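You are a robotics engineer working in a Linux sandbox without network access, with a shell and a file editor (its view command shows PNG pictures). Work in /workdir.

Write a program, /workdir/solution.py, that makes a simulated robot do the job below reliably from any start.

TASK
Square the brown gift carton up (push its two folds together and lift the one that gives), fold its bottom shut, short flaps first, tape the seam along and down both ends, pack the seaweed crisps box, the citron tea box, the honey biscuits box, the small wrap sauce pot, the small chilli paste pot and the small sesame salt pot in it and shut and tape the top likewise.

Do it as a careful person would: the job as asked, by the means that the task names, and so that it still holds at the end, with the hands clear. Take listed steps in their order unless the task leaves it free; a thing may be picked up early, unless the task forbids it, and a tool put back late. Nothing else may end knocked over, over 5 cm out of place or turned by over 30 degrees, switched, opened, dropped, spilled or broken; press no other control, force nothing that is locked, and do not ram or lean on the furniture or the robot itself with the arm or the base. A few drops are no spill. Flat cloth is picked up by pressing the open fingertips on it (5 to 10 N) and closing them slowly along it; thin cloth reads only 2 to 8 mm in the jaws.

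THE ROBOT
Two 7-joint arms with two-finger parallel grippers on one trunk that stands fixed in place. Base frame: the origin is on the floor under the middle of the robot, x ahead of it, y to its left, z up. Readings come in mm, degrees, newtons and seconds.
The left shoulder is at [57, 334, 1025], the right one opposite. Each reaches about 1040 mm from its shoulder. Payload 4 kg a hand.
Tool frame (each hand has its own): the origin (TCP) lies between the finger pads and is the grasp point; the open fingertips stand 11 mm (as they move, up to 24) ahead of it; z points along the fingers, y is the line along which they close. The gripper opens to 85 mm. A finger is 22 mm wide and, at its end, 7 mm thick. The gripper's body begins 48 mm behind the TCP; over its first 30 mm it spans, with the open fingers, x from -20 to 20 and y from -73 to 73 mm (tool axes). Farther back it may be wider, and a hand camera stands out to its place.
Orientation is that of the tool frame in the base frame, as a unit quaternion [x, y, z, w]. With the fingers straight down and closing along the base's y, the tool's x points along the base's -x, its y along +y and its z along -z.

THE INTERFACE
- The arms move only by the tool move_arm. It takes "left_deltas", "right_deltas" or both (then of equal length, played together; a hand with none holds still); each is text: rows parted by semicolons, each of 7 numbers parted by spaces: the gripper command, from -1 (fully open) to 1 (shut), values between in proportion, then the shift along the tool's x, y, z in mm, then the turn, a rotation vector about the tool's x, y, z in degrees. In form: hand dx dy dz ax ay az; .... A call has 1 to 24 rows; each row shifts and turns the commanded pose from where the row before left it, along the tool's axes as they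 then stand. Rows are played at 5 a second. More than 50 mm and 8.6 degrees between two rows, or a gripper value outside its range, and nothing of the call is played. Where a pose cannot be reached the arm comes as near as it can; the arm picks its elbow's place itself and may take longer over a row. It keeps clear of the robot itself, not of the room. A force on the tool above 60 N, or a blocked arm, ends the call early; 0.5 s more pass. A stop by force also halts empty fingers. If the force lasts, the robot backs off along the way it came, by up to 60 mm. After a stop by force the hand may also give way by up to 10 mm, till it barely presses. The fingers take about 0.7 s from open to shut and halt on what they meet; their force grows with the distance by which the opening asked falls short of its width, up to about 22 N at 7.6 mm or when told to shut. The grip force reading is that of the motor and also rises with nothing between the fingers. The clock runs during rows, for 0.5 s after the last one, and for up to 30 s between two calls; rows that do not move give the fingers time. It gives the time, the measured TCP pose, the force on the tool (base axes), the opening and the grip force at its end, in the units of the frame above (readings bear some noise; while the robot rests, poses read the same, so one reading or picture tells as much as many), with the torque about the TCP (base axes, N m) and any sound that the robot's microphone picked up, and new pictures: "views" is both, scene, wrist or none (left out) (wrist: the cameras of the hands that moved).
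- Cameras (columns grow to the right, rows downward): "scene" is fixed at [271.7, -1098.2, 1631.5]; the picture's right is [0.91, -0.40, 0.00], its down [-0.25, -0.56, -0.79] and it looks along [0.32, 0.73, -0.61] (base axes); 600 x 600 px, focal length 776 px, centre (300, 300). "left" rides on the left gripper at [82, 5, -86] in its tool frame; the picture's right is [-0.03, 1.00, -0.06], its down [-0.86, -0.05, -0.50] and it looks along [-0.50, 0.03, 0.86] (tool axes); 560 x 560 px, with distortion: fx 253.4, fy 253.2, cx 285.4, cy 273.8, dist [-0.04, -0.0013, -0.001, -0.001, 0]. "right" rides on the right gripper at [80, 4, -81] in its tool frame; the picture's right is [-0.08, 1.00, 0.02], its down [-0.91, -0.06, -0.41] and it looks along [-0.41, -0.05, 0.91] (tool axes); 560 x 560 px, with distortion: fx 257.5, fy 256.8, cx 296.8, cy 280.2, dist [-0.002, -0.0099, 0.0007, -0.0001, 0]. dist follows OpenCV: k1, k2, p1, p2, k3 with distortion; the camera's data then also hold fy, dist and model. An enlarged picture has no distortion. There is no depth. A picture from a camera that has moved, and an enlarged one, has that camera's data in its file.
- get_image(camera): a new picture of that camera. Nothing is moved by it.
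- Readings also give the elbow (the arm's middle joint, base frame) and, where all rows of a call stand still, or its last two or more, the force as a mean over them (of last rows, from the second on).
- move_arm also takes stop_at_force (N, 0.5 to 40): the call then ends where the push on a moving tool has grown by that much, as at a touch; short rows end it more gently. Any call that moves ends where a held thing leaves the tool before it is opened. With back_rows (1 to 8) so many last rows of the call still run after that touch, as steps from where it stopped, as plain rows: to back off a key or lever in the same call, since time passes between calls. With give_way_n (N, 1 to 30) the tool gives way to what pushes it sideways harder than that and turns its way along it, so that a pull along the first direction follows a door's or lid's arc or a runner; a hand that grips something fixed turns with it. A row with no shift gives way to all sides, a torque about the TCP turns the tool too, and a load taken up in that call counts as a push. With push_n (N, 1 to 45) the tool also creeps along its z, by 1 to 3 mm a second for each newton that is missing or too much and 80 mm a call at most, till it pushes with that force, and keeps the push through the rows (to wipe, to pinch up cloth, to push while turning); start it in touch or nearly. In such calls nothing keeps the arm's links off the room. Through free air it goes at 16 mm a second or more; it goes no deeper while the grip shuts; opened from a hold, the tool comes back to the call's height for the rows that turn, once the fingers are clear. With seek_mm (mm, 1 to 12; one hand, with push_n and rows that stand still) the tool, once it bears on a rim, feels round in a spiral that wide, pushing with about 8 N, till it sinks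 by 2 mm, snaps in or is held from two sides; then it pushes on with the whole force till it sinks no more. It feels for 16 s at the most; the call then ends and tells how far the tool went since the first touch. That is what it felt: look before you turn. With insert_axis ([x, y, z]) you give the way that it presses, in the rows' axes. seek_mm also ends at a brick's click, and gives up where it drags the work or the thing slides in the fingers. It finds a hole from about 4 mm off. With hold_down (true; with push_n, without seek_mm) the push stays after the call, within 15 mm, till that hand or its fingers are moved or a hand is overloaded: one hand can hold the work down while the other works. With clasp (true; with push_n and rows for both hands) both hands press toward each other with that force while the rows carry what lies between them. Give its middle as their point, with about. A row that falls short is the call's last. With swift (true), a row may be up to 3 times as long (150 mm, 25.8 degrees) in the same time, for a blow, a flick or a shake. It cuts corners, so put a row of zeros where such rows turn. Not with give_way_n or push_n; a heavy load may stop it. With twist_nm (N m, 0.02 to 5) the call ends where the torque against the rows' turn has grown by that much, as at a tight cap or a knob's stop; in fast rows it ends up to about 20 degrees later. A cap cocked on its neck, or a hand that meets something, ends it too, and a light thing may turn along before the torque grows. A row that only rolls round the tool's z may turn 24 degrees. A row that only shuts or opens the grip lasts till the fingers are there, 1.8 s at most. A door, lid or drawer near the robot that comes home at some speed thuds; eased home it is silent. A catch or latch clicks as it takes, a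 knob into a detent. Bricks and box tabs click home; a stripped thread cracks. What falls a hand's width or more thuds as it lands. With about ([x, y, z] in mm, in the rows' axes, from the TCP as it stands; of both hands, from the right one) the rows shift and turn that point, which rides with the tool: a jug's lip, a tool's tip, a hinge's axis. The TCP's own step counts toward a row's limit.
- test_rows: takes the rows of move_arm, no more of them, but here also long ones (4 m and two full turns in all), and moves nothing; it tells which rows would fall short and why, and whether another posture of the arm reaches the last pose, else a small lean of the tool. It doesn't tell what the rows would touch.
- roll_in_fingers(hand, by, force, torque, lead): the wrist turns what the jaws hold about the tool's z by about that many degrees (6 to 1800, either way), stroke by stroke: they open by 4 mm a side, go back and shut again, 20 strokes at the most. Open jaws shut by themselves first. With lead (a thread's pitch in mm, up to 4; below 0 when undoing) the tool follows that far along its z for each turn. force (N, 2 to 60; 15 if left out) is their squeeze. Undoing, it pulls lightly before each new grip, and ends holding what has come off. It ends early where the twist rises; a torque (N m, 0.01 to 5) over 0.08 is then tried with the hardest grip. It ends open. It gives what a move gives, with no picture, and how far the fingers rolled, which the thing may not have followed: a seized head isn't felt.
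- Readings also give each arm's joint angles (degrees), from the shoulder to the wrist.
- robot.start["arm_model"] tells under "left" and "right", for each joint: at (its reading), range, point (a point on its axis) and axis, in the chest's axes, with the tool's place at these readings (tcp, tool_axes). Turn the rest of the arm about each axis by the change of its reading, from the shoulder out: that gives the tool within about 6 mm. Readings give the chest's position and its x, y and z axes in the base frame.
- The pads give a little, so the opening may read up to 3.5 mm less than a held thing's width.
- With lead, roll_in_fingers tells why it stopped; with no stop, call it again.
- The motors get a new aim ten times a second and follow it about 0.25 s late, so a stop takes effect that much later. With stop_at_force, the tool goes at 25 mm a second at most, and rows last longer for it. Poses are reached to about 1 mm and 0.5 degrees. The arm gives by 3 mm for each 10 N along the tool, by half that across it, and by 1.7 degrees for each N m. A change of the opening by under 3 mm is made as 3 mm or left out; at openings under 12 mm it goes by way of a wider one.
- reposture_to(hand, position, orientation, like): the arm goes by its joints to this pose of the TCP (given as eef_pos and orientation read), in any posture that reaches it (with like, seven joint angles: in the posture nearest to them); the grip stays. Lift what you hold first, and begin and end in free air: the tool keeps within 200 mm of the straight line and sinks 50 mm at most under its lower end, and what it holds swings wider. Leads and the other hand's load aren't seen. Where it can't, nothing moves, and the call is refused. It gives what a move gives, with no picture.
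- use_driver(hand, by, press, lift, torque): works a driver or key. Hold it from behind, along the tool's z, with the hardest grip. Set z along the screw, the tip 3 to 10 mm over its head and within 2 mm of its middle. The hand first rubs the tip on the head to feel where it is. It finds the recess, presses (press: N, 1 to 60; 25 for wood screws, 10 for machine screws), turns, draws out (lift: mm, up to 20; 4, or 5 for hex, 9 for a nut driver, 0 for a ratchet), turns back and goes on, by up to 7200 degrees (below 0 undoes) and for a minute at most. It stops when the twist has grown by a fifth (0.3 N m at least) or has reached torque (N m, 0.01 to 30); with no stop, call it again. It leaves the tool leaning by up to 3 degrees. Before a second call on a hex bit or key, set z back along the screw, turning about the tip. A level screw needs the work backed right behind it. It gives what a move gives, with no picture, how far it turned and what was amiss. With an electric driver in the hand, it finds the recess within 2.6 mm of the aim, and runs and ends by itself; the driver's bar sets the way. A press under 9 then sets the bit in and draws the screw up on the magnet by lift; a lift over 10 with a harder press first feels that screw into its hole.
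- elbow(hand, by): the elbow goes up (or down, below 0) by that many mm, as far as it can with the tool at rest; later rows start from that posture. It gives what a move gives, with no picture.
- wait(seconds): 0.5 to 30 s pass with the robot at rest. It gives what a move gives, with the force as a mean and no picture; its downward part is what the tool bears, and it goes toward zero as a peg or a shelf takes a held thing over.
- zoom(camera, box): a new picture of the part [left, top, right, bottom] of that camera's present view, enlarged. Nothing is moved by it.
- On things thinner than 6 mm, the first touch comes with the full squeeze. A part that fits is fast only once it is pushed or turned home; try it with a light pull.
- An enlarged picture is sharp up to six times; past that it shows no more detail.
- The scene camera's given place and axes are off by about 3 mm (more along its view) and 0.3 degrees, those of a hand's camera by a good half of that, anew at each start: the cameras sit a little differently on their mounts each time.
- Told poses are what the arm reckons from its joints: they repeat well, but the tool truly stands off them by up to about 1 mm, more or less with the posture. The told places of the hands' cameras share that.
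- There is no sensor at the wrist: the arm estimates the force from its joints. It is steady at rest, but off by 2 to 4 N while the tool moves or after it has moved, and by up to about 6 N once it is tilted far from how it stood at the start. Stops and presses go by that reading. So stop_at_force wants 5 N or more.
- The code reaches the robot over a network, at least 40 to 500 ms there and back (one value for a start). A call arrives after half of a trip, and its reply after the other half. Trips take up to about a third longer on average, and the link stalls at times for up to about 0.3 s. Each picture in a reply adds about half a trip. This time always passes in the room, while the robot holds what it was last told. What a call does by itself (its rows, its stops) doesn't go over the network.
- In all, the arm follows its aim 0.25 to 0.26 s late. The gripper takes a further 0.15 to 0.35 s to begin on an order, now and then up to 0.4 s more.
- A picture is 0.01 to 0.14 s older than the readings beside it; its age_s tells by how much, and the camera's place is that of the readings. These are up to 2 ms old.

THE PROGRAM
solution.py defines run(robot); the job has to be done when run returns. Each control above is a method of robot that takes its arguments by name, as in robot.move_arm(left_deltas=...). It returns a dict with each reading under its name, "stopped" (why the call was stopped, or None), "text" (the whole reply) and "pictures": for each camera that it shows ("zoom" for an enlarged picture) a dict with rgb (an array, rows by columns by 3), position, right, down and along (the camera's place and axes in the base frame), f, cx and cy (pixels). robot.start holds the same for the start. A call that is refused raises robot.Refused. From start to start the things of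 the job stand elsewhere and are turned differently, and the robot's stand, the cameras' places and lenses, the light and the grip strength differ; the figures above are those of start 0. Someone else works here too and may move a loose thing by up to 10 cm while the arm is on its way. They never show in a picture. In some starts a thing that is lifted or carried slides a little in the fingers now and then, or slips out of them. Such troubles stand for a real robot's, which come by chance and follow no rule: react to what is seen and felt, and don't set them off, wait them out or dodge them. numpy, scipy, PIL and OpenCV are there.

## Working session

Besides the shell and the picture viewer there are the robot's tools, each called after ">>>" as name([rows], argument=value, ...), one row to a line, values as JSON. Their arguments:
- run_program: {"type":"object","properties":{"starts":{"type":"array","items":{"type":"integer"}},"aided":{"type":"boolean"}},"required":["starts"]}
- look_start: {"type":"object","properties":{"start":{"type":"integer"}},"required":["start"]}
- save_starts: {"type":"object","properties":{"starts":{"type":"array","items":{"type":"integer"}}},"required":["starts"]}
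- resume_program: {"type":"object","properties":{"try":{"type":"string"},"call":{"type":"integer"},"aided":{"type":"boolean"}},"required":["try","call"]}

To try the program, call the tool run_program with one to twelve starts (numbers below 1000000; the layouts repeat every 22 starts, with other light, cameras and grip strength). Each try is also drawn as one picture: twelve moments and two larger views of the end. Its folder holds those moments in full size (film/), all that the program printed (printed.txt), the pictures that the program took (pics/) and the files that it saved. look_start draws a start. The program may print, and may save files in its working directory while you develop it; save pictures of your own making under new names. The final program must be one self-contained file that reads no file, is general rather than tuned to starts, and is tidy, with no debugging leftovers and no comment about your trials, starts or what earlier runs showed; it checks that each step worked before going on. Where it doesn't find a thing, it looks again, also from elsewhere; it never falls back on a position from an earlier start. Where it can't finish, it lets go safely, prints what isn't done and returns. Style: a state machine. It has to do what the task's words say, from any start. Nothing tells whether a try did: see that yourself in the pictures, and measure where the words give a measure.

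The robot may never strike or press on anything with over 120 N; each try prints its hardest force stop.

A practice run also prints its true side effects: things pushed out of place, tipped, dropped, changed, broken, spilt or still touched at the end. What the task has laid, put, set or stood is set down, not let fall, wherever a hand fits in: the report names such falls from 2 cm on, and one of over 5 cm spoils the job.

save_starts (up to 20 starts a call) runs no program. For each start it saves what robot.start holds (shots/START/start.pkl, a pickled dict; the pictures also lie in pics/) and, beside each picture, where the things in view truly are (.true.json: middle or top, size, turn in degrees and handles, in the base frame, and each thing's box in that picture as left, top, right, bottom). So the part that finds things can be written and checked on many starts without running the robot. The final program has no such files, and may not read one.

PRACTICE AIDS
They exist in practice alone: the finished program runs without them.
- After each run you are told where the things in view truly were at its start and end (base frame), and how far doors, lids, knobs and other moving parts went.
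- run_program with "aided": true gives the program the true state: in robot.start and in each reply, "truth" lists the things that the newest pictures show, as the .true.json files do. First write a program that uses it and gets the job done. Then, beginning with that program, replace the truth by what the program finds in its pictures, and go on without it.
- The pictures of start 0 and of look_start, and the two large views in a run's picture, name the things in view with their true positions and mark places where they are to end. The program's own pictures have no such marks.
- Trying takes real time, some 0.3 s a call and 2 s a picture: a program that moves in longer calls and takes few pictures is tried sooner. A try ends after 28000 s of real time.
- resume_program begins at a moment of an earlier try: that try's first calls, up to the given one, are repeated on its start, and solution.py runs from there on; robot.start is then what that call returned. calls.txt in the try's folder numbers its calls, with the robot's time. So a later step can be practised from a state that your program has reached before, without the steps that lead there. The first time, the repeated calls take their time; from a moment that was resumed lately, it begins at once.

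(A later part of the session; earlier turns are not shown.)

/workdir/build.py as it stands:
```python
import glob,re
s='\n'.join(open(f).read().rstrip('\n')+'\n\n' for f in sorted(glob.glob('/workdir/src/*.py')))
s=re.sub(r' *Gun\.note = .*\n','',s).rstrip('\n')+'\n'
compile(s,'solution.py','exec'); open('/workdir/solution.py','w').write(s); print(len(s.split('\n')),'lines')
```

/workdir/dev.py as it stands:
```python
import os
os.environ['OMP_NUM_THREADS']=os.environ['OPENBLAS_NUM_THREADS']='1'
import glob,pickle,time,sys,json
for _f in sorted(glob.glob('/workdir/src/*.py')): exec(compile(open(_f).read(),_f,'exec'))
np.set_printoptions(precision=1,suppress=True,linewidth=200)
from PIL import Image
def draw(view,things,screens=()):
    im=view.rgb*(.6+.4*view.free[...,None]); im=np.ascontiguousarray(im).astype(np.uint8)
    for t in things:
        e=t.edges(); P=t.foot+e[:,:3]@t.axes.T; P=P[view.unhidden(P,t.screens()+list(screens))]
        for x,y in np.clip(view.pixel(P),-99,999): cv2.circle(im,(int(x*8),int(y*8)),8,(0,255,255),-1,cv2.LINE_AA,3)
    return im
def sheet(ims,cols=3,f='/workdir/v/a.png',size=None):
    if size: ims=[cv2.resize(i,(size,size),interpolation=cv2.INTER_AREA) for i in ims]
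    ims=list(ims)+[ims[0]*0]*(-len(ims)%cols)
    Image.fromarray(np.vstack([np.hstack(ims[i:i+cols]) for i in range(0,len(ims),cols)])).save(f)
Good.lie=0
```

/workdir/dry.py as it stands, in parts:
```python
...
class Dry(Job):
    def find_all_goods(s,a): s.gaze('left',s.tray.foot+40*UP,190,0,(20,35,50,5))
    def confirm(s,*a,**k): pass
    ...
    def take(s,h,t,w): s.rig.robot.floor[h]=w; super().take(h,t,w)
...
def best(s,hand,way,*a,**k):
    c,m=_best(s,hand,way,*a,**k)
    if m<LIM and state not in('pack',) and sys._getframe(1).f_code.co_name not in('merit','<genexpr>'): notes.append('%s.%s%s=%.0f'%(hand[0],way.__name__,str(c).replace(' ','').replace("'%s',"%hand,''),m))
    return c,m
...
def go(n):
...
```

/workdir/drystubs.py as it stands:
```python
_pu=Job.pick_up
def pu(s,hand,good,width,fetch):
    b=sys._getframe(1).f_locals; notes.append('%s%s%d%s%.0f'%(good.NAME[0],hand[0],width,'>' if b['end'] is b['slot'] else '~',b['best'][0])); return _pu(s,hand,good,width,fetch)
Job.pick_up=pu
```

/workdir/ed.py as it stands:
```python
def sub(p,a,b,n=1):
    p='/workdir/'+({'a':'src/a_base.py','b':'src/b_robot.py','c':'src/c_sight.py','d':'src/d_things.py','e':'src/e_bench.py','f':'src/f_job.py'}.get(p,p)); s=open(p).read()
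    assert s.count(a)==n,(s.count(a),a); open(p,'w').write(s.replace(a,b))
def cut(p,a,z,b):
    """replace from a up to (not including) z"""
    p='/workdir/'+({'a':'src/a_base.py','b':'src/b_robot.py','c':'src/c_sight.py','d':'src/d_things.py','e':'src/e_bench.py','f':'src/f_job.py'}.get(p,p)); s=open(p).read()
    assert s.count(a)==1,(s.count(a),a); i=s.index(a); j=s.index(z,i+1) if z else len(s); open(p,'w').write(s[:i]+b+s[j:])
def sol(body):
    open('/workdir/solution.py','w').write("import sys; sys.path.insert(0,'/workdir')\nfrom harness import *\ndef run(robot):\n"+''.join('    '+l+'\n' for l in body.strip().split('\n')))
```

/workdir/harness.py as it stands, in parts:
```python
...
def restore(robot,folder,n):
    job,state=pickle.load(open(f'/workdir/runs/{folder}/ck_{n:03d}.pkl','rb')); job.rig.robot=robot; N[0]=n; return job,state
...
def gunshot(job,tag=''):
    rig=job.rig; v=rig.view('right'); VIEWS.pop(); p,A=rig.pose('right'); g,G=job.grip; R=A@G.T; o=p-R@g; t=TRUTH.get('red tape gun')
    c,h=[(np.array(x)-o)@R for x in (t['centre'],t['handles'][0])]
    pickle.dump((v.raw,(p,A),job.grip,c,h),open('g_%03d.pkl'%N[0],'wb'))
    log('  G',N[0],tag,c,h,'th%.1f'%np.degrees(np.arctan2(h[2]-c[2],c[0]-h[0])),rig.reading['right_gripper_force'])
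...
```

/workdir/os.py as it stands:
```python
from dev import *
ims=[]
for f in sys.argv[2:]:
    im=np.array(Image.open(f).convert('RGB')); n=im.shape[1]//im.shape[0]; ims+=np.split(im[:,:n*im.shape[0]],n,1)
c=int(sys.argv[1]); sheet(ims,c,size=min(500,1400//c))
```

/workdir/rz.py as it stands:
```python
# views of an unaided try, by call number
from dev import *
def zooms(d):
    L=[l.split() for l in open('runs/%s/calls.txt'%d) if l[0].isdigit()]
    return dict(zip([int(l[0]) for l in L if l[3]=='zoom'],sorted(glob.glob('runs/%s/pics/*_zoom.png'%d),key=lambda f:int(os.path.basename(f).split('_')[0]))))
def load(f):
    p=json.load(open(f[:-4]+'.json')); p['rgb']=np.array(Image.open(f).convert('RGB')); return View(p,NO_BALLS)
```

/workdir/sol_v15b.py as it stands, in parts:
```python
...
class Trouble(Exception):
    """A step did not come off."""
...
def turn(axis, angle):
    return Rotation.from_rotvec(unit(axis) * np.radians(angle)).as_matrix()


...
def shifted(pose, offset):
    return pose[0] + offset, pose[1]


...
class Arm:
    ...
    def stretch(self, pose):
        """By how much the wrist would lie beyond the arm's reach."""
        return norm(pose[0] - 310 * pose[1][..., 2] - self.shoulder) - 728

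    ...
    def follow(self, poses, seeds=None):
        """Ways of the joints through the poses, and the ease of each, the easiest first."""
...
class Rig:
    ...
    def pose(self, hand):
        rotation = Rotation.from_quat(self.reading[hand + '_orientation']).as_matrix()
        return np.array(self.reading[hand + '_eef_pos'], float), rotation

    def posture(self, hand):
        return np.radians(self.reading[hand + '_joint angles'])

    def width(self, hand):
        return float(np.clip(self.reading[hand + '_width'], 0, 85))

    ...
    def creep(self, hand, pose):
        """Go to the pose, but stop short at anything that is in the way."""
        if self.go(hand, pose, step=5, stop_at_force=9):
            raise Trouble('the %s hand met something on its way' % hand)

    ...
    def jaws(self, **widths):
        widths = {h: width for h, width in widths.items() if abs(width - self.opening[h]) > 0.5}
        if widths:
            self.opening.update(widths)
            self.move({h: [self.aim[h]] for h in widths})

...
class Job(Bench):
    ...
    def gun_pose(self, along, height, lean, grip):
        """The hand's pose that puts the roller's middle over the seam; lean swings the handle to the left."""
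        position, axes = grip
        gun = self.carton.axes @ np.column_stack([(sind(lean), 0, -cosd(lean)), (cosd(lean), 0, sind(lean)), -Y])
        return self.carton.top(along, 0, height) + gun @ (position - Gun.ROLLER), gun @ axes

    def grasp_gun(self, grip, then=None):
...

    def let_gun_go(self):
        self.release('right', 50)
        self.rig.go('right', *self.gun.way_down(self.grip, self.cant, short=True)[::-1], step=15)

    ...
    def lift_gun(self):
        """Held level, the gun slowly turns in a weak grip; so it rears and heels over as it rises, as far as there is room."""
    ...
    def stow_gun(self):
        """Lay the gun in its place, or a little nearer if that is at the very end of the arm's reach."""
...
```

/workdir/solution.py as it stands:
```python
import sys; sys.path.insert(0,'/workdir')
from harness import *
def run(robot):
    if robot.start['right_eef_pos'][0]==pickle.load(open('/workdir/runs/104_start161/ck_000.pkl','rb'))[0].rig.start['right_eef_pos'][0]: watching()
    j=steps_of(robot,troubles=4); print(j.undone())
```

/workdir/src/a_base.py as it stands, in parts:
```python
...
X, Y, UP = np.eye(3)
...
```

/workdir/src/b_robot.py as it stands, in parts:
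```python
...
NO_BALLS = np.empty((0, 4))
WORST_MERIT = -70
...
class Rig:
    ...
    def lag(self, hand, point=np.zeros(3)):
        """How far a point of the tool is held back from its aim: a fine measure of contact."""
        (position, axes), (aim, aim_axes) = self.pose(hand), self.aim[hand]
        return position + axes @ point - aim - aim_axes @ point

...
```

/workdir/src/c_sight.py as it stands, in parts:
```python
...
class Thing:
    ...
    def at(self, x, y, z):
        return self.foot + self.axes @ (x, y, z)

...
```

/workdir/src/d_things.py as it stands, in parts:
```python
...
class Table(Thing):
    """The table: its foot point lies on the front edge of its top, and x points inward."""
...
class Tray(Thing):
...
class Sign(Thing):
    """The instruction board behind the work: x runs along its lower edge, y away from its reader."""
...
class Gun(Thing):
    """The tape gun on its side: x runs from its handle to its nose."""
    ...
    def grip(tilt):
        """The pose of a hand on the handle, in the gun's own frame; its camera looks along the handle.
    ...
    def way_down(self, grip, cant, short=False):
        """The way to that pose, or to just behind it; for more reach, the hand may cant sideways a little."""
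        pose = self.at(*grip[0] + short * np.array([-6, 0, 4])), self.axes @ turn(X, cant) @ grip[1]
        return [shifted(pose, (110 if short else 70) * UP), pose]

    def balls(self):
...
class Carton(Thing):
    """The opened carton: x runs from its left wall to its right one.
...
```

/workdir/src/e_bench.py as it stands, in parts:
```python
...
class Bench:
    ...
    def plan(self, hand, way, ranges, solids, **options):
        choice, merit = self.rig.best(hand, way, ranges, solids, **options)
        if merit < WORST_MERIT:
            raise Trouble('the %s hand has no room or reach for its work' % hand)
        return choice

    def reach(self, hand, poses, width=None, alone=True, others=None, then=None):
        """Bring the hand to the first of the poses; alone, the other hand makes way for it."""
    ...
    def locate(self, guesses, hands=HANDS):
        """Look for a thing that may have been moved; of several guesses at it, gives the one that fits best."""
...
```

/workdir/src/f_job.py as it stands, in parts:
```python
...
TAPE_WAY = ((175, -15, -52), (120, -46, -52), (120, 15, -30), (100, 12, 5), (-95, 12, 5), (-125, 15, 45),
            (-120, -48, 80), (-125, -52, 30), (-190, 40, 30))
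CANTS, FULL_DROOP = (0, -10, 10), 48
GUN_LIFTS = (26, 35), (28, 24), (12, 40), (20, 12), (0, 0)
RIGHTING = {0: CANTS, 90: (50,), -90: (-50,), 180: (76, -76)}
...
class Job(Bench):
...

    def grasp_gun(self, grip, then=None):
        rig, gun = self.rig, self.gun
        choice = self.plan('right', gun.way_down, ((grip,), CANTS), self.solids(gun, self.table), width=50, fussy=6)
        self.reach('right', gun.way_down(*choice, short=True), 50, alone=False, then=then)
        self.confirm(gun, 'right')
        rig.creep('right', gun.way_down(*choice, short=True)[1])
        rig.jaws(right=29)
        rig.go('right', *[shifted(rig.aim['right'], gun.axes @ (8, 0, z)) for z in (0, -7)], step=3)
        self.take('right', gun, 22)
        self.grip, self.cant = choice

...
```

>>> run_program(starts=[161,185], aided=true)

```text
start 161: the program ran to its end; ended at 1620 s after 779 calls; force stops 0; side effects: none; picture: runs/110_start161/film.png
truly, at the start (base frame, mm): brown gift carton middle [610.0, -385.0, 743.0], turned -76.0 degrees; seaweed crisps box middle [621.0, 26.0, 763.0], turned -165.0 degrees; brown gift carton inside top [571.0, -394.0, 824.0], turned -76.0 degrees; citron tea box middle [737.0, -97.0, 763.0], turned -163.0 degrees; honey biscuits box middle [678.0, -36.0, 763.0], turned 167.0 degrees; small wrap sauce pot middle [800.0, -20.0, 763.0], turned 4.0 degrees; small chilli paste pot middle [694.0, 86.0, 763.0], turned 31.0 degrees; small sesame salt pot middle [732.0, 24.0, 763.0], turned -8.0 degrees; brown gift carton left bottom flap middle [524.0, -380.0, 749.0], turned to 0.0 degrees (shut 90.0, open 0.0); brown gift carton front bottom flap middle [526.0, -405.0, 743.0], turned to 0.0 degrees (shut 90.0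, open 0.0); brown gift carton left wall middle [604.0, -360.0, 749.0], turned to 2.0 degrees (shut 90.0, open 0.0); brown gift carton left top flap middle [684.0, -341.0, 749.0], turned to 0.0 degrees (shut 90.0, open 0.0); brown gift carton front top flap middle [694.0, -364.0, 743.0], turned to 0.0 degrees (shut 90.0, open 0.0); brown gift carton back bottom flap middle [563.0, -560.0, 752.0], turned to 0.0 degrees (shut 90.0, open 0.0); brown gift carton back wall middle [647.0, -540.0, 752.0], turned to 178.0 degrees (shut 90.0, open 0.0); brown gift carton back top flap middle [731.0, -520.0, 752.0], turned to 0.0 degrees (shut 90.0, open 0.0)
truly, at the end (base frame, mm): brown gift carton middle [736.0, -350.0, 788.0], turned -91.0 degrees; seaweed crisps box middle [653.0, -411.0, 802.0], turned -1.0 degrees; brown gift carton inside top [654.0, -349.0, 749.0], turned -91.0 degrees; citron tea box middle [654.0, -352.0, 800.0], turned 179.0 degrees; honey biscuits box middle [655.0, -291.0, 802.0], turned 179.0 degrees; small wrap sauce pot middle [654.0, -348.0, 764.0], turned -112.0 degrees; small chilli paste pot middle [654.0, -410.0, 766.0], turned -91.0 degrees; small sesame salt pot middle [656.0, -289.0, 766.0], turned 12.0 degrees; brown gift carton right top flap middle [651.0, -417.0, 830.0], turned to 90.0 degrees (shut 90.0, open 0.0); brown gift carton back top flap middle [613.0, -352.0, 834.0], turned to 90.2 degrees (shut 90.0, open 0.0); brown gift carton back wall middle [572.0, -351.0, 788.0], turned to 91.6 degrees (shut 90.0, open 0.0); brown gift carton right wall middle [651.0, -458.0, 788.0], turned to 88.4 degrees (shut 90.0, open 0.0); brown gift carton front top flap middle [695.0, -349.0, 834.0], turned to 90.3 degrees (shut 90.0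, open 0.0); brown gift carton left top flap middle [656.0, -285.0, 830.0], turned to 90.0 degrees (shut 90.0, open 0.0); brown gift carton back bottom flap middle [613.0, -352.0, 743.0], turned to 90.0 degrees (shut 90.0, open 0.0)
truly, parts that move: brown gift carton left bottom flap turns from 90 (shut) to 0 (open) degrees: 0 at the start, 0 to 92.5 on the way, 89.7 at the end; brown gift carton front bottom flap turns from 90 (shut) to 0 (open) degrees: 0 at the start, -0.8 to 90.3 on the way, 90 at the end; brown gift carton left wall turns from 90 (shut) to 0 (open) degrees: 2 at the start, 2 to 91.2 on the way, 88.4 at the end; brown gift carton left top flap turns from 90 (shut) to 0 (open) degrees: 0 at the start, 0 to 92.8 on the way, 90 at the end; brown gift carton front top flap turns from 90 (shut) to 0 (open) degrees: 0 at the start, -0.6 to 90.3 on the way, 90.3 at the end; brown gift carton back bottom flap turns from 90 (shut) to 0 (open) degrees: 0 at the start, 0 to 90.3 on the way, 90 at the end; brown gift carton back wall turns from 90 (shut) to 0 (open) degrees: 178 at the start, 45 to 178 on the way, 91.6 at the end; brown gift carton back top flap turns from 90 (shut) to 0 (open) degrees: 0 at the start, 0 to 90.2 on the way, 90.2 at the end
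[]

start 185: the program ran to its end; ended at 1263 s after 521 calls; force stops 0; side effects: none; picture: runs/110_start185/film.png
truly, at the start (base frame, mm): brown gift carton middle [675.0, -173.0, 741.0], turned -97.0 degrees; seaweed crisps box middle [777.0, 211.0, 761.0], turned -18.0 degrees; brown gift carton inside top [636.0, -169.0, 822.0], turned -97.0 degrees; citron tea box middle [727.0, 53.0, 761.0], turned -28.0 degrees; honey biscuits box middle [749.0, 130.0, 761.0], turned -37.0 degrees; small wrap sauce pot middle [668.0, 153.0, 761.0], turned -44.0 degrees; small chilli paste pot middle [619.0, 62.0, 761.0], turned 106.0 degrees; small sesame salt pot middle [692.0, 221.0, 761.0], turned 54.0 degrees; brown gift carton front bottom flap middle [590.0, -163.0, 741.0], turned to 0.0 degrees (shut 90.0, open 0.0); brown gift carton left bottom flap middle [596.0, -139.0, 747.0], turned to 0.0 degrees (shut 90.0, open 0.0); brown gift carton back bottom flap middle [570.0, -322.0, 750.0], turned to 0.0 degrees (shut 90.0, open 0.0); brown gift carton right bottom flap middle [571.0, -347.0, 744.0], turned to -0.0 degrees (shut 90.0, open 0.0); brown gift carton left wall middle [678.0, -148.0, 747.0], turned to 2.0 degrees (shut 90.0, open 0.0); brown gift carton back wall middle [656.0, -332.0, 750.0], turned to 178.0 degrees (shut 90.0, open 0.0); brown gift carton right wall middle [653.0, -357.0, 744.0], turned to 2.0 degrees (shut 90.0, open 0.0); brown gift carton left top flap middle [760.0, -158.0, 747.0], turned to 0.0 degrees (shut 90.0, open 0.0)
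truly, at the end (base frame, mm): brown gift carton middle [745.0, -206.0, 786.0], turned -92.0 degrees; seaweed crisps box middle [662.0, -268.0, 800.0], turned -2.0 degrees; brown gift carton inside top [663.0, -203.0, 747.0], turned -92.0 degrees; citron tea box middle [665.0, -207.0, 798.0], turned 179.0 degrees; honey biscuits box middle [666.0, -144.0, 800.0], turned -2.0 degrees; small wrap sauce pot middle [665.0, -149.0, 764.0], turned 9.0 degrees; small chilli paste pot middle [664.0, -208.0, 762.0], turned -82.0 degrees; small sesame salt pot middle [664.0, -264.0, 764.0], turned 16.0 degrees; brown gift carton right top flap middle [660.0, -272.0, 828.0], turned to 90.0 degrees (shut 90.0, open 0.0); red tape gun middle [700.0, -534.0, 768.0], turned -11.0 degrees; brown gift carton right wall middle [659.0, -313.0, 786.0], turned to 88.0 degrees (shut 90.0, open 0.0); brown gift carton back top flap middle [622.0, -207.0, 832.0], turned to 90.3 degrees (shut 90.0, open 0.0)
truly, parts that move: brown gift carton front bottom flap turns from 90 (shut) to 0 (open) degrees: 0 at the start, -1.3 to 90.3 on the way, 90 at the end; brown gift carton left bottom flap turns from 90 (shut) to 0 (open) degrees: 0 at the start, 0 to 93.2 on the way, 89.7 at the end; brown gift carton back bottom flap turns from 90 (shut) to 0 (open) degrees: 0 at the start, 0 to 90.3 on the way, 90 at the end; brown gift carton right bottom flap turns from 90 (shut) to 0 (open) degrees: -0 at the start, -0 to 92.4 on the way, 89.7 at the end; brown gift carton left wall turns from 90 (shut) to 0 (open) degrees: 2 at the start, 2 to 91.1 on the way, 88 at the end; brown gift carton back wall turns from 90 (shut) to 0 (open) degrees: 178 at the start, 45 to 178 on the way, 92 at the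 end; brown gift carton right wall turns from 90 (shut) to 0 (open) degrees: 2 at the start, 2 to 135 on the way, 88 at the end; brown gift carton left top flap turns from 90 (shut) to 0 (open) degrees: 0 at the start, 0 to 92.1 on the way, 90 at the end
[]
```

```bash
cd /workdir && grep "FAIL\|goods" runs/110_start185/log.txt | cut -c1-200; grep -h "grip\|  G \|FAIL\|STRAY" runs/110_start161/log.txt | grep -A7 " tilt " | cut -c1-130 | head -90
```

```text
   grip [-35.3 -16.5 30.6] tilt 22 cant -10 lag [0.3 1.2 10.1] w 24.4
  G 165 grasped [-0.5 1.1 28.5] [-93.4 -17.8 27.6] th-0.6 18.4
  G 167 move down [-0.44, 0.64, -0.63] [4. 1.4 14.8] [-82.2 -15.9 50.6] th22.5 19.7
  G 169 repo down [0.14, 0.97, -0.2] [3.7 0.9 14.7] [-82.4 -16.2 50.5] th22.6 20.1
  G 171 repo down [0.61, 0.79, -0.0] [3.8 0.5 13.8] [-82.6 -17. 50.2] th22.9 20.2
   172 grip [-0.3 -0.1 -2. 0. 0.9 0.4] s=0.12 true [3.8 0.5 13.8] 22.9
FAILED 172 Trouble('the tape gun has turned too far in the fingers') tape:469 sg:123 seen_grip:97
  G 174 move down [0.61, 0.79, -0.0] [4.1 0.9 13.9] [-82.3 -16.6 50.3] th22.9 19.6
--
   grip [-35.3 -16.5 30.6] tilt 22 cant -10 lag [1.8 -1.2 9.7] w 24.8
  G 231 grasped [-1.1 1.4 28.9] [-93.8 -18. 28.] th-0.6 19.0
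  G 233 move down [-0.43, 0.64, -0.64] [3.6 1. 20.6] [-88.5 -16.4 41.5] th12.8 19.3
  G 235 repo down [-0.12, 0.94, -0.31] [2.7 1.6 20.3] [-88.5 -17. 42.2] th13.5 19.9
  G 237 repo down [0.62, 0.79, 0.0] [2.6 1.1 20.5] [-88.2 -16.8 42.] th13.3 19.8
   238 grip [-0.2 -0.2 3.9 0. 13.1 -0.1] s=0.43 true [2.6 1.1 20.5] 13.3
FAILED 238 Trouble('the tape gun has turned too far in the fingers') tape:469 sg:123 seen_grip:97
  G 240 move down [0.61, 0.79, 0.0] [2.6 1.1 20.8] [-88.2 -16.9 42.3] th13.4 19.3
--
   grip [-35.3 -16.5 30.6] tilt 22 cant -10 lag [1.9 -1.2 9.3] w 24.8
  G 299 grasped [-0.9 1.7 29.3] [-93.9 -18.2 28.5] th-0.5 19.0
  G 301 move down [-0.43, 0.64, -0.64] [2.6 0.5 23.4] [-89.4 -16.1 37.9] th9.0 19.6
  G 303 repo down [0.22, 0.96, -0.15] [2.7 1.1 22.9] [-89.5 -16.9 38.1] th9.4 19.8
  G 305 repo down [0.62, 0.79, 0.0] [2. 0.8 22.6] [-90.2 -17.2 37.9] th9.4 19.0
   306 grip [2.5 -0.1 0.5 0. 9.6 0.4] s=0.64 true [2. 0.8 22.6] 9.4
  G 308 move down [0.6, 0.79, -0.1] [1.9 0.4 23.3] [-90.9 -16.9 38.3] th9.1 20.1
  G 310 move down [0.6, 0.79, -0.1] [1.3 1. 23.8] [-90.2 -16.1 38.6] th9.1 20.4
--
   grip [-35.3 -16.5 30.6] tilt 22 cant -10 lag [2.3 1. 9.7] w 24.1
  G 664 grasped [-0.7 1.8 28.9] [-93.7 -18. 28.1] th-0.5 19.1
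  G 666 move down [-0.43, 0.64, -0.64] [1.2 1.7 24.1] [-91.4 -16.4 37.1] th8.0 19.4
  G 668 repo down [0.17, 0.97, -0.2] [1.3 1. 24.1] [-90.5 -16.4 37.4] th8.2 20.0
  G 670 repo down [0.61, 0.79, 0.0] [0.6 -0. 23.8] [-91.4 -17.2 37.1] th8.2 19.8
   671 grip [2.9 -0.3 0. 0. 8.7 0.3] s=0.62 true [1.2 0.7 23.8] 8.2
  G 673 move down [0.6, 0.79, -0.09] [0.6 1. 23.9] [-91.6 -16.9 37.6] th8.4 19.6
  G 675 move down [0.6, 0.79, -0.09] [1.3 0.5 23.4] [-91.7 -16.7 37.2] th8.4 20.3
```

```bash
cd /workdir && grep -n "TAKE_GUN" runs/110_start161/log.txt; grep -n "CANTS" src/*.py; python3 -c "
from ed import *
sol('''
import dev
job,state=restore(robot,'104_start161',138); rig=job.rig
home=deepcopy(job.gun)
for tilt,cant in ((22,-4),(27,-4),(17,-4),(22,0),(27,0),(22,-6),(27,-6),(22,-4),(27,-4),(22,-2),(17,-10),(27,-10)):
  try:
    dev.CANTS=(cant,)
    poses=[job.gun_pose(*stage,Gun.grip(tilt)) for stage in TAPE_WAY]
    job.grasp_gun(Gun.grip(tilt),poses); log('VARIANT',tilt,cant,rig.lag('right')@job.gun.axes,rig.width('right')); job.lift_gun()
    R=rig.pose('right')[1]@job.grip[1].T; gunshot(job,'lifted %s'%(-R[2]).round(2).tolist())
    job.reach('right',poses,alone=False,others=NO_BALLS); gunshot(job,'there')
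  except Trouble as e: log('T',tilt,cant,e)
  if job.held: job.gun_home=deepcopy(home); job.stow_gun()
  job.gun=job.locate([job.gun],('right',))
''')"
```

```text
33:157 TAKE_GUN t=406 real=408
61:221 TAKE_GUN t=561 real=576
89:290 TAKE_GUN t=720 real=755
196:656 TAKE_GUN t=1430 real=1574
src/f_job.py:7:CANTS, FULL_DROOP = (0, -10, 10), 48
src/f_job.py:9:RIGHTING = {0: CANTS, 90: (50,), -90: (-50,), 180: (76, -76)}
src/f_job.py:422:        choice = self.plan('right', gun.way_down, ((grip,), CANTS), self.solids(gun, self.table), width=50, fussy=6)
src/f_job.py:443:            picking = rig.best('right', self.gun.way_down, ((Gun.grip(tilt),), CANTS), solids, 50, fussy=6)[1]
```

>>> resume_program(try="104_start161", call=138, aided=true)

```text
start 161: the program ran to its end; ended at 1094 s after 290 calls; force stops 0; side effects: gift carton back bottom is still touched; gift carton front bottom is still touched; picture: runs/111_start161/film.png
truly, at the start (base frame, mm): brown gift carton middle [610.0, -385.0, 743.0], turned -76.0 degrees; seaweed crisps box middle [621.0, 26.0, 763.0], turned -165.0 degrees; brown gift carton inside top [571.0, -394.0, 824.0], turned -76.0 degrees; citron tea box middle [737.0, -97.0, 763.0], turned -163.0 degrees; honey biscuits box middle [678.0, -36.0, 763.0], turned 167.0 degrees; small wrap sauce pot middle [800.0, -20.0, 763.0], turned 4.0 degrees; small chilli paste pot middle [694.0, 86.0, 763.0], turned 31.0 degrees; small sesame salt pot middle [732.0, 24.0, 763.0], turned -8.0 degrees; brown gift carton left bottom flap middle [524.0, -380.0, 749.0], turned to 0.0 degrees (shut 90.0, open 0.0); brown gift carton front bottom flap middle [526.0, -405.0, 743.0], turned to 0.0 degrees (shut 90.0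, open 0.0); brown gift carton left wall middle [604.0, -360.0, 749.0], turned to 2.0 degrees (shut 90.0, open 0.0); brown gift carton left top flap middle [684.0, -341.0, 749.0], turned to 0.0 degrees (shut 90.0, open 0.0); brown gift carton front top flap middle [694.0, -364.0, 743.0], turned to 0.0 degrees (shut 90.0, open 0.0); brown gift carton back bottom flap middle [563.0, -560.0, 752.0], turned to 0.0 degrees (shut 90.0, open 0.0); brown gift carton back wall middle [647.0, -540.0, 752.0], turned to 178.0 degrees (shut 90.0, open 0.0); brown gift carton back top flap middle [731.0, -520.0, 752.0], turned to 0.0 degrees (shut 90.0, open 0.0)
truly, at the end (base frame, mm): brown gift carton middle [568.0, -343.0, 867.0], turned -92.0 degrees; seaweed crisps box middle [621.0, 26.0, 763.0], turned -165.0 degrees; brown gift carton inside top [650.0, -346.0, 907.0], turned -92.0 degrees; citron tea box middle [737.0, -97.0, 763.0], turned -163.0 degrees; honey biscuits box middle [678.0, -36.0, 763.0], turned 167.0 degrees; small wrap sauce pot middle [800.0, -20.0, 763.0], turned 4.0 degrees; small chilli paste pot middle [694.0, 86.0, 763.0], turned 31.0 degrees; small sesame salt pot middle [732.0, 24.0, 763.0], turned -8.0 degrees; brown gift carton left bottom flap middle [652.0, -280.0, 911.0], turned to 88.1 degrees (shut 90.0, open 0.0); brown gift carton back bottom flap middle [697.0, -347.0, 933.0], turned to 60.3 degrees (shut 90.0, open 0.0); brown gift carton front bottom flap middle [604.0, -344.0, 932.0], turned to 62.5 degrees (shut 90.0, open 0.0); brown gift carton left wall middle [653.0, -239.0, 867.0], turned to 89.8 degrees (shut 90.0, open 0.0); brown gift carton back wall middle [732.0, -348.0, 867.0], turned to 90.2 degrees (shut 90.0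, open 0.0); brown gift carton right bottom flap middle [648.0, -412.0, 911.0], turned to 88.0 degrees (shut 90.0, open 0.0); brown gift carton left top flap middle [653.0, -239.0, 785.0], turned to 0.0 degrees (shut 90.0, open 0.0); brown gift carton right wall middle [647.0, -453.0, 867.0], turned to 89.8 degrees (shut 90.0, open 0.0)
truly, parts that move: brown gift carton left bottom flap turns from 90 (shut) to 0 (open) degrees: 0 at the start, 0 to 92.3 on the way, 88.1 at the end; brown gift carton front bottom flap turns from 90 (shut) to 0 (open) degrees: 0 at the start, -0.4 to 90 on the way, 62.5 at the end; brown gift carton left wall turns from 90 (shut) to 0 (open) degrees: 2 at the start, 2 to 135 on the way, 89.8 at the end; brown gift carton left top flap turns from 90 (shut) to 0 (open) degrees: 0 at the start, 0 to 0 on the way, 0 at the end; brown gift carton front top flap turns from 90 (shut) to 0 (open) degrees: 0 at the start, -1 to 1.1 on the way, 0.5 at the end; brown gift carton back bottom flap turns from 90 (shut) to 0 (open) degrees: 0 at the start, 0 to 90.1 on the way, 60.3 at the end; brown gift carton back wall turns from 90 (shut) to 0 (open) degrees: 178 at the start, 45 to 178 on the way, 90.2 at the end; brown gift carton back top flap turns from 90 (shut) to 0 (open) degrees: 0 at the start, 0 to 3.7 on the way, 1.3 at the end
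```

```bash
cd /workdir && grep -h "VARI\|  G \|^T " runs/111_start161/log.txt | cut -c1-130
```

```text
VARIANT 22 -4 [0.6 -0.9 6.8] 21.8
  G 147 lifted [-0.43, 0.57, -0.7] [1. 0.7 26.2] [-92.3 -16.8 34.] th4.8 19.0
  G 150 there [1.6 1.2 26.3] [-91.8 -16.1 33.8] th4.6 19.8
VARIANT 27 -4 [2.2 -0.9 6.7] 21.8
  G 170 lifted [-0.43, 0.57, -0.7] [1.8 0.6 25.5] [-91.6 -16.2 35.2] th5.9 19.7
  G 173 there [0.9 0.4 25.5] [-91.5 -18.1 34.8] th5.7 19.3
VARIANT 17 -4 [0.9 0.6 6.6] 21.8
  G 194 lifted [-0.43, 0.57, -0.7] [1.5 1. 25.8] [-92.4 -16.3 32.8] th4.3 20.2
  G 197 there [1.4 0.7 25.9] [-92. -16.3 33.5] th4.7 20.1
VARIANT 22 0 [-1. -0.6 4.5] 21.8
  G 217 lifted [-0.44, 0.51, -0.74] [0.5 0.6 27.4] [-92.6 -16.6 32.9] th3.4 20.1
  G 220 there [0.9 1.5 26.3] [-92.4 -15.8 32.9] th4.0 20.0
VARIANT 27 0 [-0.2 -0.5 4.4] 21.8
  G 242 lifted [-0.44, 0.52, -0.74] [2.2 1.6 23.3] [-90.3 -17.1 39.2] th9.8 19.3
  G 244 there [2.5 0.7 22.5] [-89.3 -17.8 39.] th10.2 19.3
VARIANT 22 -6 [-0.2 -0.4 7.4] 23.7
  G 265 lifted [-0.43, 0.59, -0.68] [1.5 1.7 23.4] [-91.6 -15.3 36.4] th7.9 20.4
  G 268 there [1.8 1.1 23.7] [-90.9 -16.6 37.3] th8.3 20.0
VARIANT 27 -6 [1.4 -0.3 8.1] 22.6
  G 289 lifted [-0.44, 0.59, -0.68] [3.5 1.4 17.5] [-85.1 -15.8 46.4] th18.1 19.7
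  G 292 there [3.3 0. 17.4] [-86. -16.9 45.7] th17.6 19.7
VARIANT 22 -4 [-0.1 1.6 6.6] 21.8
  G 313 lifted [-0.43, 0.57, -0.7] [1.2 1.7 26.6] [-92.4 -16.5 33.7] th4.3 20.0
  G 316 there [1.1 1.3 26.7] [-92.2 -16.1 33.3] th4.1 19.8
VARIANT 27 -4 [2.6 -0.7 6.8] 21.8
  G 337 lifted [-0.43, 0.57, -0.7] [2.3 0.6 25.1] [-91.1 -16.9 36.7] th7.1 19.9
  G 340 there [2.2 0.6 24.8] [-91.1 -17.8 36.4] th7.1 19.8
VARIANT 22 -2 [-1. 0.1 5.6] 21.8
  G 362 lifted [-0.43, 0.54, -0.72] [1.2 1.3 26.] [-91.5 -16.4 33.5] th4.6 19.9
  G 364 there [1.4 0.4 27.2] [-91.2 -17.7 34.9] th4.8 20.4
VARIANT 17 -10 [-0.3 -1. 8.9] 25.5
  G 389 lifted [-0.43, 0.63, -0.64] [3.4 1.3 17.8] [-86.2 -15.9 44.4] th16.6 19.5
  G 392 there [3.4 1.3 18.5] [-85.6 -17. 45.1] th16.6 19.1
VARIANT 27 -10 [1.6 -0.8 9.8] 24.4
  G 412 lifted [-0.44, 0.63, -0.64] [3.5 1.8 18.] [-85.5 -16.3 46.7] th17.9 20.4
  G 415 there [4. 0.6 18.5] [-85.8 -17. 46.5] th17.3 20.0
```

```bash
cd /workdir && cat > e2.py <<'E'
from ed import *
sub('f','CANTS, FULL_DROOP = (0, -10, 10), 48','CANTS, FULL_DROOP = (0, -4, 4, -10, 10), 48')
sub('f','RIGHTING = {0: CANTS,','RIGHTING = {0: (0, -10, 10),')
sub('f','''    def grasp_gun(self, grip, then=None):
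        rig, gun = self.rig, self.gun
        choice = self.plan('right', gun.way_down, ((grip,), CANTS), self.solids(gun, self.table), width=50, fussy=6)
''','''    def best_cant(self, grip):
        """The merit and the cant of the best way down to the gun; canted far, the fingers hold its handle askew."""
        way, solids = self.gun.way_down, self.solids(self.gun, self.table)
        return max((self.rig.best('right', way, ((grip,), (cant,)), solids, 50)[1] - 0.16 * cant ** 2, cant) for cant in CANTS)

    def grasp_gun(self, grip, then=None):
        rig, gun = self.rig, self.gun
        choice = self.plan('right', gun.way_down, ((grip,), self.best_cant(grip)[1:]), self.solids(gun, self.table), width=50)
''')
sub('f','''            picking = rig.best('right', self.gun.way_down, ((Gun.grip(tilt),), CANTS), solids, 50, fussy=6)[1]
            return picking + sum(rig.best('right', taping, ((tilt + droop,),), solids, 22)[1] for droop in (0, 9)) - abs(tilt - 22)

        tilt = max((22, 17, 27, 12), key=merit)
''','''            working = sum(rig.best('right', taping, ((tilt + droop,),), solids, 22)[1] for droop in (0, 9))
            return self.best_cant(Gun.grip(tilt))[0] + working + GUN_TILT_MERITS[tilt]

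        tilt = max(GUN_TILT_MERITS, key=merit)
''')
sub('f','GUN_LIFTS = ','GUN_TILT_MERITS = {22: 0, 17: -5, 27: -8, 12: -10}\nGUN_LIFTS = ')
E
python3 e2.py && python3 build.py && cat dry.py | head -70; grep -n "grasp_gun" src/f_job.py
```

```text
2178 lines
# kinematic dry run of the whole job on the 22 layouts
from dev import *
import dev,traceback
D=pickle.load(open('db.pkl','rb'))
class Fake:
    class Refused(Exception): pass
    def __init__(s,n):
        s.start=pickle.load(open(f'shots/{n}/start.pkl','rb')); c=np.array(s.start['chest position'])
        s.arm={h:Arm(s.start['arm_model'][h],c) for h in HANDS}; s.q={h:np.radians(s.start[h+'_joint angles'])[None] for h in HANDS}
        s.p={h:(np.array(s.start[h+'_eef_pos']),Rotation.from_quat(s.start[h+'_orientation']).as_matrix()) for h in HANDS}; s.w=dict(left=85,right=85); s.n=Counter(); s.floor=dict(left=0,right=0); s.gap=999; s.ease=99
    def rep(s,text=''):
        r=dict(stopped=None,text=text)
        for h in HANDS: r.update({h+'_eef_pos':s.p[h][0],h+'_orientation':Rotation.from_matrix(s.p[h][1]).as_quat(),h+'_joint angles':np.degrees(s.q[h][0]),h+'_width':max(s.w[h],s.floor[h]),h+'_wrist_force':[0,0,0],h+'_gripper_force':1})
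        return r
    def move_arm(s,**k):
        s.n['move']+=1; R={h:np.array([r.split() for r in k[h+'_deltas'].split(';')],float) for h in HANDS if h+'_deltas' in k}
        for i in range(len(list(R.values())[0])):
            for h in R:
                r=R[h][i]; p,A=s.p[h]; s.p[h]=(p+A@r[1:4],A@Rotation.from_rotvec(np.radians(r[4:])).as_matrix()); s.w[h]=(1-r[0])*42.5
                if s.w[h]>s.floor[h]+5: s.floor[h]=0
                s.q[h],e=s.arm[h].solve(s.q[h],s.p[h],8); e=s.arm[h].ease(s.q[h],e)[0]
                if e<s.ease: s.ease=e; s.at=(h[0],np.degrees(s.q[h][0]).astype(int).tolist(),[x.lineno for x in traceback.extract_stack() if 'f_job' in x.filename][0])
            B=[s.arm[h].balls(s.q[h],np.vstack([hand_balls(max(s.w[h],s.floor[h])),s.job.rig.load[h]]))[0] for h in HANDS]; d=norm(B[0][:,None,:3]-B[1][:,:3])-B[0][:,3:]-B[1][:,3]
            if d.min()<s.gap: s.gap=d.min(); s.pair=[int(x)-14 for x in np.unravel_index(d.argmin(),d.shape)]+[[x.lineno for x in traceback.extract_stack() if 'f_job' in x.filename][0]]
        return s.rep()
    def reposture_to(s,hand,position,like,orientation):
        s.n['repo']+=1; s.p[hand]=(np.array(position),Rotation.from_quat(orientation).as_matrix()); s.q[hand]=np.radians(like)[None]; return s.rep()
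    def elbow(s,hand,by):
        arm=s.arm[hand]; z=lambda q:arm.forward(q)[2][:,3,2]; goal=z(s.q[hand])[0]+by; rng=np.random.default_rng(0); notes.append('elbow')
        for _ in range(12):
            q,e=arm.solve(s.q[hand]+rng.normal(size=(12,7))*.04,s.p[hand],5); ok=((q>arm.low)&(q<arm.high)).all(1)
            if ok.any(): q=q[ok]; s.q[hand]=q[[np.abs(z(q)-goal).argmin()]]
        return s.rep()
    def wait(s,seconds): return s.rep()
Carton.tape_contrast=lambda *a:[1]
Rig.bear=lambda s,h,p,d,*a,**k:a and s.shift(h,p*7*(abs(p[2])<.5))
def touch(s,hand,offset,force=7):
    d=norm(offset); s.shift(hand,unit(offset)*{35:14.5,25:6,22:9}.get(round(d),d/2)); return s.pose(hand)
Rig.touch=touch; Rig.view=lambda s,*a,**k:None
DROOP=float(os.environ.get('DROOP',0)); Gun.seen_grip=staticmethod(lambda v,p,g:(g[0],turn(Y,-DROOP)@g[1]))
class Dry(Job):
    def find_all_goods(s,a): s.gaze('left',s.tray.foot+40*UP,190,0,(20,35,50,5))
    def confirm(s,*a,**k): pass
    def locate(s,g,hands=HANDS): [s.gaze(h,g[0].middle(),200,15*SIDE[h]) for h in hands[::-1]]; return g[0]
    def take(s,h,t,w): s.rig.robot.floor[h]=w; super().take(h,t,w)
    def is_packed(s,v): return True
if len(glob.glob('drystubs.py')): exec(open('drystubs.py').read())
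_sw=Rig.swivel; Rig.swivel=lambda s,h:(notes.append('swivel'),_sw(s,h))
_best=Rig.best; notes=[]
def best(s,hand,way,*a,**k):
    c,m=_best(s,hand,way,*a,**k)
    if m<LIM and state not in('pack',) and sys._getframe(1).f_code.co_name not in('merit','<genexpr>'): notes.append('%s.%s%s=%.0f'%(hand[0],way.__name__,str(c).replace(' ','').replace("'%s',"%hand,''),m))
    return c,m
Rig.best=best; LIM=float(os.environ.get("LIM",-20))
def go(n):
    global state
    f=Fake(n); j=f.job=Dry(f); j.__dict__.update(deepcopy(D[n])); j.table.ends=[(t.foot-j.table.foot)@j.table.axes[:,1]+m for t,m in((j.gun,-170),(j.tray,400))]; state='make_room'; out=[]; t0=time.time()
    for i in range(60):
        notes.clear(); f.gap=999; f.ease=99; t=time.time()
        try:
            nxt=getattr(j,state)()
            if state=='take_gun': out.append('b%.0f/%d'%(np.degrees(np.arcsin(j.grip[1][0,2])),j.cant))
        except Trouble as e: notes.append('TROUBLE %s @%s'%(e,[x.name+str(x.lineno) for x in traceback.extract_tb(e.__traceback__)][1:])); nxt=None
        if f.gap<((3 if "short" in state else 11) if state.startswith("fold") else 12): notes.append('armgap %.0f%s'%(f.gap,f.pair))
        if f.ease<4: notes.append('ease %.0f%s'%(f.ease,f.at))
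        if time.time()-t>12: notes.append('%.0fs'%(time.time()-t))
        if notes: out.append((state[:9]+': ' if state!='pack' else '')+' '.join(notes))
        state=nxt
        if not state or state==STOP: break
    print(n,'|'.join(out),flush=True)
134:        self.grasp_gun(grip)
426:    def grasp_gun(self, grip, then=None):
453:        self.grasp_gun(Gun.grip(tilt), taping(tilt))
```

```bash
cd /workdir && tail -8 dry.py; cat > t4.py <<'E'
from rz import *
Z=zooms('108_start185'); V=[load(Z[c]) for c in (312,315,318)]
j=Job.__new__(Job); j.table=Table((540,0,739),0); j.tray=Tray((705,133,739),162); j.carton=Carton((664,-204,739),-91,lying=False,floored=True); j.sign=Sign((950,-200,739),-90)
n=[0]
def gaze(*a): n[0]+=1; return V[n[0]%3]
j.gaze=gaze; j.doubted=np.zeros(3)
def show(): print(n[0],[(g.NAME,g.lie,g.foot.round().tolist(),round(float(g.score),2)) for g in j.goods]); n[0]=0
j.packed=2; j.find_all_goods([np.array([624,-30,739.])],True); show()
Pot.SURE=.15; j.find_all_goods([np.array([624,-30,739.])],True); show()
j.find_all_goods([],True); show()
j.doubted=[g.foot for g in j.goods if g.NAME=='pot'][0]; j.find_all_goods([],True); show()
for j.packed in (4,6): j.find_all_goods([],False); show()
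E
time ./py t4.py
```

```text
        state=nxt
        if not state or state==STOP: break
    print(n,'|'.join(out),flush=True)
STOP=None
if __name__=='__main__':
    from multiprocessing import Pool
    if sys.argv[1:] and not sys.argv[-1].isdigit(): STOP=sys.argv.pop()
    Pool(2).map(go,[int(a) for a in sys.argv[1:]] or range(22),1)
6 [('box', 0, [726.0, 54.0, 745.0], 0.66), ('box', 0, [748.0, 130.0, 744.0], 0.61), ('box', 0, [776.0, 211.0, 744.0], 0.59), ('pot', 0, [704.0, -47.0, 740.0], 0.57)]
6 [('box', 0, [726.0, 54.0, 745.0], 0.66), ('box', 0, [748.0, 130.0, 744.0], 0.61), ('box', 0, [776.0, 211.0, 744.0], 0.59), ('pot', 0, [704.0, -47.0, 740.0], 0.57)]
3 [('box', 0, [726.0, 54.0, 745.0], 0.66), ('box', 0, [748.0, 130.0, 744.0], 0.61), ('box', 0, [776.0, 211.0, 744.0], 0.59), ('pot', 1, [589.0, 130.0, 739.0], 0.23)]
9 [('box', 0, [726.0, 54.0, 745.0], 0.66), ('box', 0, [748.0, 130.0, 744.0], 0.61), ('box', 0, [776.0, 211.0, 744.0], 0.59), ('pot', 0, [704.0, -47.0, 740.0], 0.57)]
1 [('box', 0, [725.0, 53.0, 743.0], 0.64), ('box', 0, [748.0, 130.0, 743.0], 0.61)]
1 []
real	1m0.750s
user	0m57.759s
sys	0m4.591s
```

```bash
cd /workdir && time ./py dry.py 7 15 3 20 tape; python3 build.py && cp solution.py sol_v16a.py && rm -rf src_bak16 && cp -r src src_bak16 && grep -n "note" solution.py; python3 -m pyflakes solution.py 2>/dev/null | head
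```

```text
7 b22/-4|take_gun: ease 1('r', [-47, 74, -19, 12, -2, 88, -95], 453)
15 b22/0
3 b22/0
20 b22/0
2178 lines
2103:        """Set down whatever is still held, and note where anything was lost."""
real	0m22.007s
user	0m39.805s
sys	0m0.287s
```

```bash
cd /workdir && cat > t5.py <<'E'
import dry
from dry import *
dry.STOP='tape'
_c=Rig.call
def call(s,name,**k):
    r=_c(s,name,**k)
    if dry.state=='take_gun': print(name,np.degrees(s.posture('right')).round(),s.pose('right')[0],s.arm['right'].stretch(s.pose('right')).round())
    return r
Rig.call=call
_w=Rig.way_to
def w(s,hand,poses,*a):
    if dry.state=='take_gun':
        ways,ease=s.arm[hand].follow(poses)
        for q,e in list(zip(ways,ease))[::3]: print('  ',e.round(),np.degrees(q[-1]).round())
    return _w(s,hand,poses,*a)
Rig.way_to=w
go(7)
E
./py t5.py; grep -h "^14[0-9] \|^30[5-9] \|^31[0-3] " runs/111_start161/moves.txt | grep -v zoom | sed 's/lag.*w/w/' | cut -c1-150
```

```text
move_arm [-8. 24.  1. 89. -5. 42. 11.] [ 645.7 -393.5 1004.7] -203.0
   1.0 [ -34.   91.  114.   27. -135.   99.  -83.]
   1.0 [-35.  81.  63.  27. -85.  87. -78.]
   1.0 [-35.  81.  64.  27.  95. -87. 102.]
   1.0 [-37.  79.  49.  27. -71.  83. -79.]
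   1.0 [-37.  78.  46.  27. -68.  82. -79.]
   1.0 [-38.  78.  42.  27. -64.  82. -79.]
   1.0 [-38.  77.  38.  27. -60.  81. -80.]
   1.0 [-38.  77.  38.  26. 120. -81. 100.]
   1.0 [-39.  77.  33.  26. 125. -80. 100.]
   1.0 [-40.  77.  27.  26. -49.  78. -81.]
   1.0 [-43.  76.  12.  26. -35.  76. -84.]
   1.0 [-44.  76.   8.  26. -31.  75. -85.]
   1.0 [-45.  76.   5.  26. -27.  75. -86.]
   1.0 [-46.  76.   0.  26. -23.  74. -87.]
   1.0 [-46.  76.  -2.  25. -21.  74. -87.]
   1.0 [-48.  77. -12.  25. 169. -74.  90.]
   1.0 [-49.  77. -20.  25.  -2.  73. -92.]
   1.0 [ -51.   78.  -30.   25. -172.  -73.   86.]
   1.0 [ -52.   79.  -39.   25. -163.  -74.   83.]
   1.0 [ -52.   80.  -40.   25. -161.  -74.   83.]
   1.0 [ -53.   93. -116.   24.   95.   88. -107.]
   1.0 [ -53.   81.  -49.   24. -152.  -75.   81.]
   1.0 [ -53.   81.  -53.   24.   31.   75. -100.]
   1.0 [ -55.   86.  -80.   24. -121.  -79.   75.]
   1.0 [ -55.   88.  -89.   24.   68.   81. -106.]
   1.0 [ -55.   85.  -73.   24.   52.   78. -104.]
reposture_to [-47.  74. -20.  11.  -2.  89. -95.] [ 662.6 -779.   886.1] -2.0
move_arm [-49.  77. -20.  25.  -2.  73. -92.] [ 662.6 -779.   776.1] -16.0
move_arm [-49.  77. -20.  25.  -2.  73. -92.] [ 662.6 -779.   776.1] -16.0
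move_arm [-48.  78. -20.  25.  -2.  73. -92.] [ 668.6 -773.7  769.1] -16.0
move_arm [-48.  78. -20.  25.  -2.  73. -92.] [ 668.6 -773.7  769.1] -16.0
move_arm [-80.  76. -58.  81. -10.   7. -57.] [ 668.6 -773.7  844.1] -177.0
7 b22/-4|take_gun: ease 1('r', [-47, 74, -19, 12, -2, 88, -95], 453)
140 repo grasp_gun:423 r p[ 658.5 -766.9  884.2] w49.6/0.1 q[ -48   66  -16   31   -7   76 -100] 
142 move grasp_gun:425 r p[ 665.2 -773.   772.9] w49.6/0.0 q[-48  76 -15  28  -7  71 -92] 
143 move grasp_gun:426 r p[ 665.6 -773.8  773.5] w28.9/0.1 q[-48  76 -15  28  -7  71 -92] 
144 move grasp_gun:427 r p[ 672.3 -768.6  772.1] w29.2/1.0 q[-47  77 -15  27  -7  71 -92] 
145 move grasp_gun:428 r p[ 672.5 -768.4  773.7] w21.8/19.3 q[-47  77 -15  26  -7  72 -92] 
146 move lift_gun:462 r p[ 671.3 -768.3  841.1] w21.8/19.0 q[-80  75 -58  82 -12   5 -56] 
148 repo run:13 r p[ 668.8 -759.3  931.3] w21.8/19.6 q[-77  77 -63 105   5 -52 -48] 
149 repo run:13 r p[ 647.6 -682.2  979.6] w21.8/19.8 q[-60  52  -7  88  90 -65 -96] 
305 repo grasp_gun:423 r p[ 642.  -756.9  947.8] w50.3/0.0 q[-35  53 -17  47  33  70 -78] 
306 repo grasp_gun:423 r p[ 659.3 -768.3  884.6] w50.3/0.1 q[ -49   66  -19   31   -4   75 -101] 
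308 move grasp_gun:425 r p[ 658.  -766.4  773.9] w50.3/0.1 q[-50  72 -18  39  -5  62 -97] 
309 move grasp_gun:426 r p[ 658.1 -766.4  774.4] w29.2/0.0 q[-50  71 -18  40  -5  62 -98] 
310 move grasp_gun:427 r p[ 664.7 -762.6  772.2] w29.6/0.5 q[-49  72 -17  39  -5  62 -98] 
311 move grasp_gun:428 r p[ 664.8 -761.4  773.5] w21.8/20.1 q[-49  72 -17  37  -5  64 -98] 
312 move lift_gun:462 r p[ 664.4 -762.8  842.4] w21.8/20.0 q[-80  74 -58  89  -6  -6 -66] 
```

```bash
cd /workdir && cat > e2.py <<'E'
from ed import *
cut('f','''        way, solids = self.gun.way_down, self.solids''','''    def let_gun_go''','''        gun, solids = self.gun, self.solids(self.gun, self.table)

        def way(cant):
            return gun.way_down(grip, cant, short=True)[:1] + gun.way_down(grip, cant)[::-1]

        return max((self.rig.best('right', way, ((cant,),), solids, 50)[1] - 0.16 * cant ** 2, cant) for cant in CANTS)

    def grasp_gun(self, grip, then=None):
        rig, gun = self.rig, self.gun
        merit, cant = self.best_cant(grip)
        if merit < WORST_MERIT:
            raise Trouble('the right hand has no room or reach for the tape gun')
        self.reach('right', gun.way_down(grip, cant, short=True), 50, alone=False, then=then)
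        self.confirm(gun, 'right')
        rig.creep('right', gun.way_down(grip, cant, short=True)[1])
        rig.jaws(right=29)
        rig.go('right', *[shifted(rig.aim['right'], gun.axes @ (8, 0, z)) for z in (0, -7)], step=3)
        self.take('right', gun, 22)
        self.grip, self.cant = grip, cant

''')
sub('d','''        pose = self.at(*grip[0] + short * np.array([-6, 0, 4])), self.axes @ turn(X, cant) @ grip[1]
        return [shifted(pose, (110 if short else 70) * UP), pose]
''','''        canted = self.axes @ turn(X, cant)
        pose = self.at(*grip[0] + short * np.array([-6, 0, 4])), canted @ grip[1]
        return [shifted(pose, 110 * canted @ UP if short else 70 * UP), pose]
''')
E
python3 e2.py && python3 build.py && time ./py dry.py tape | sort -n
```

```text
2185 lines
0 b22/0
1 b22/0
2 b17/0
3 b22/0
4 b22/0
5 b22/0
6 b22/0
7 b22/-4
8 b22/0
9 b22/0
10 b22/0
11 b17/0
12 b22/0
13 b22/0
14 b22/0
15 b22/0
16 b22/0
17 b22/0
18 b22/0
19 b22/0
20 b22/0
21 b22/0
real	2m0.111s
user	3m48.498s
sys	0m0.744s
```

```bash
cd /workdir && python3 build.py && cp solution.py sol_v16a.py && rm -rf src_bak16 && cp -r src src_bak16
```

```text
2185 lines
```

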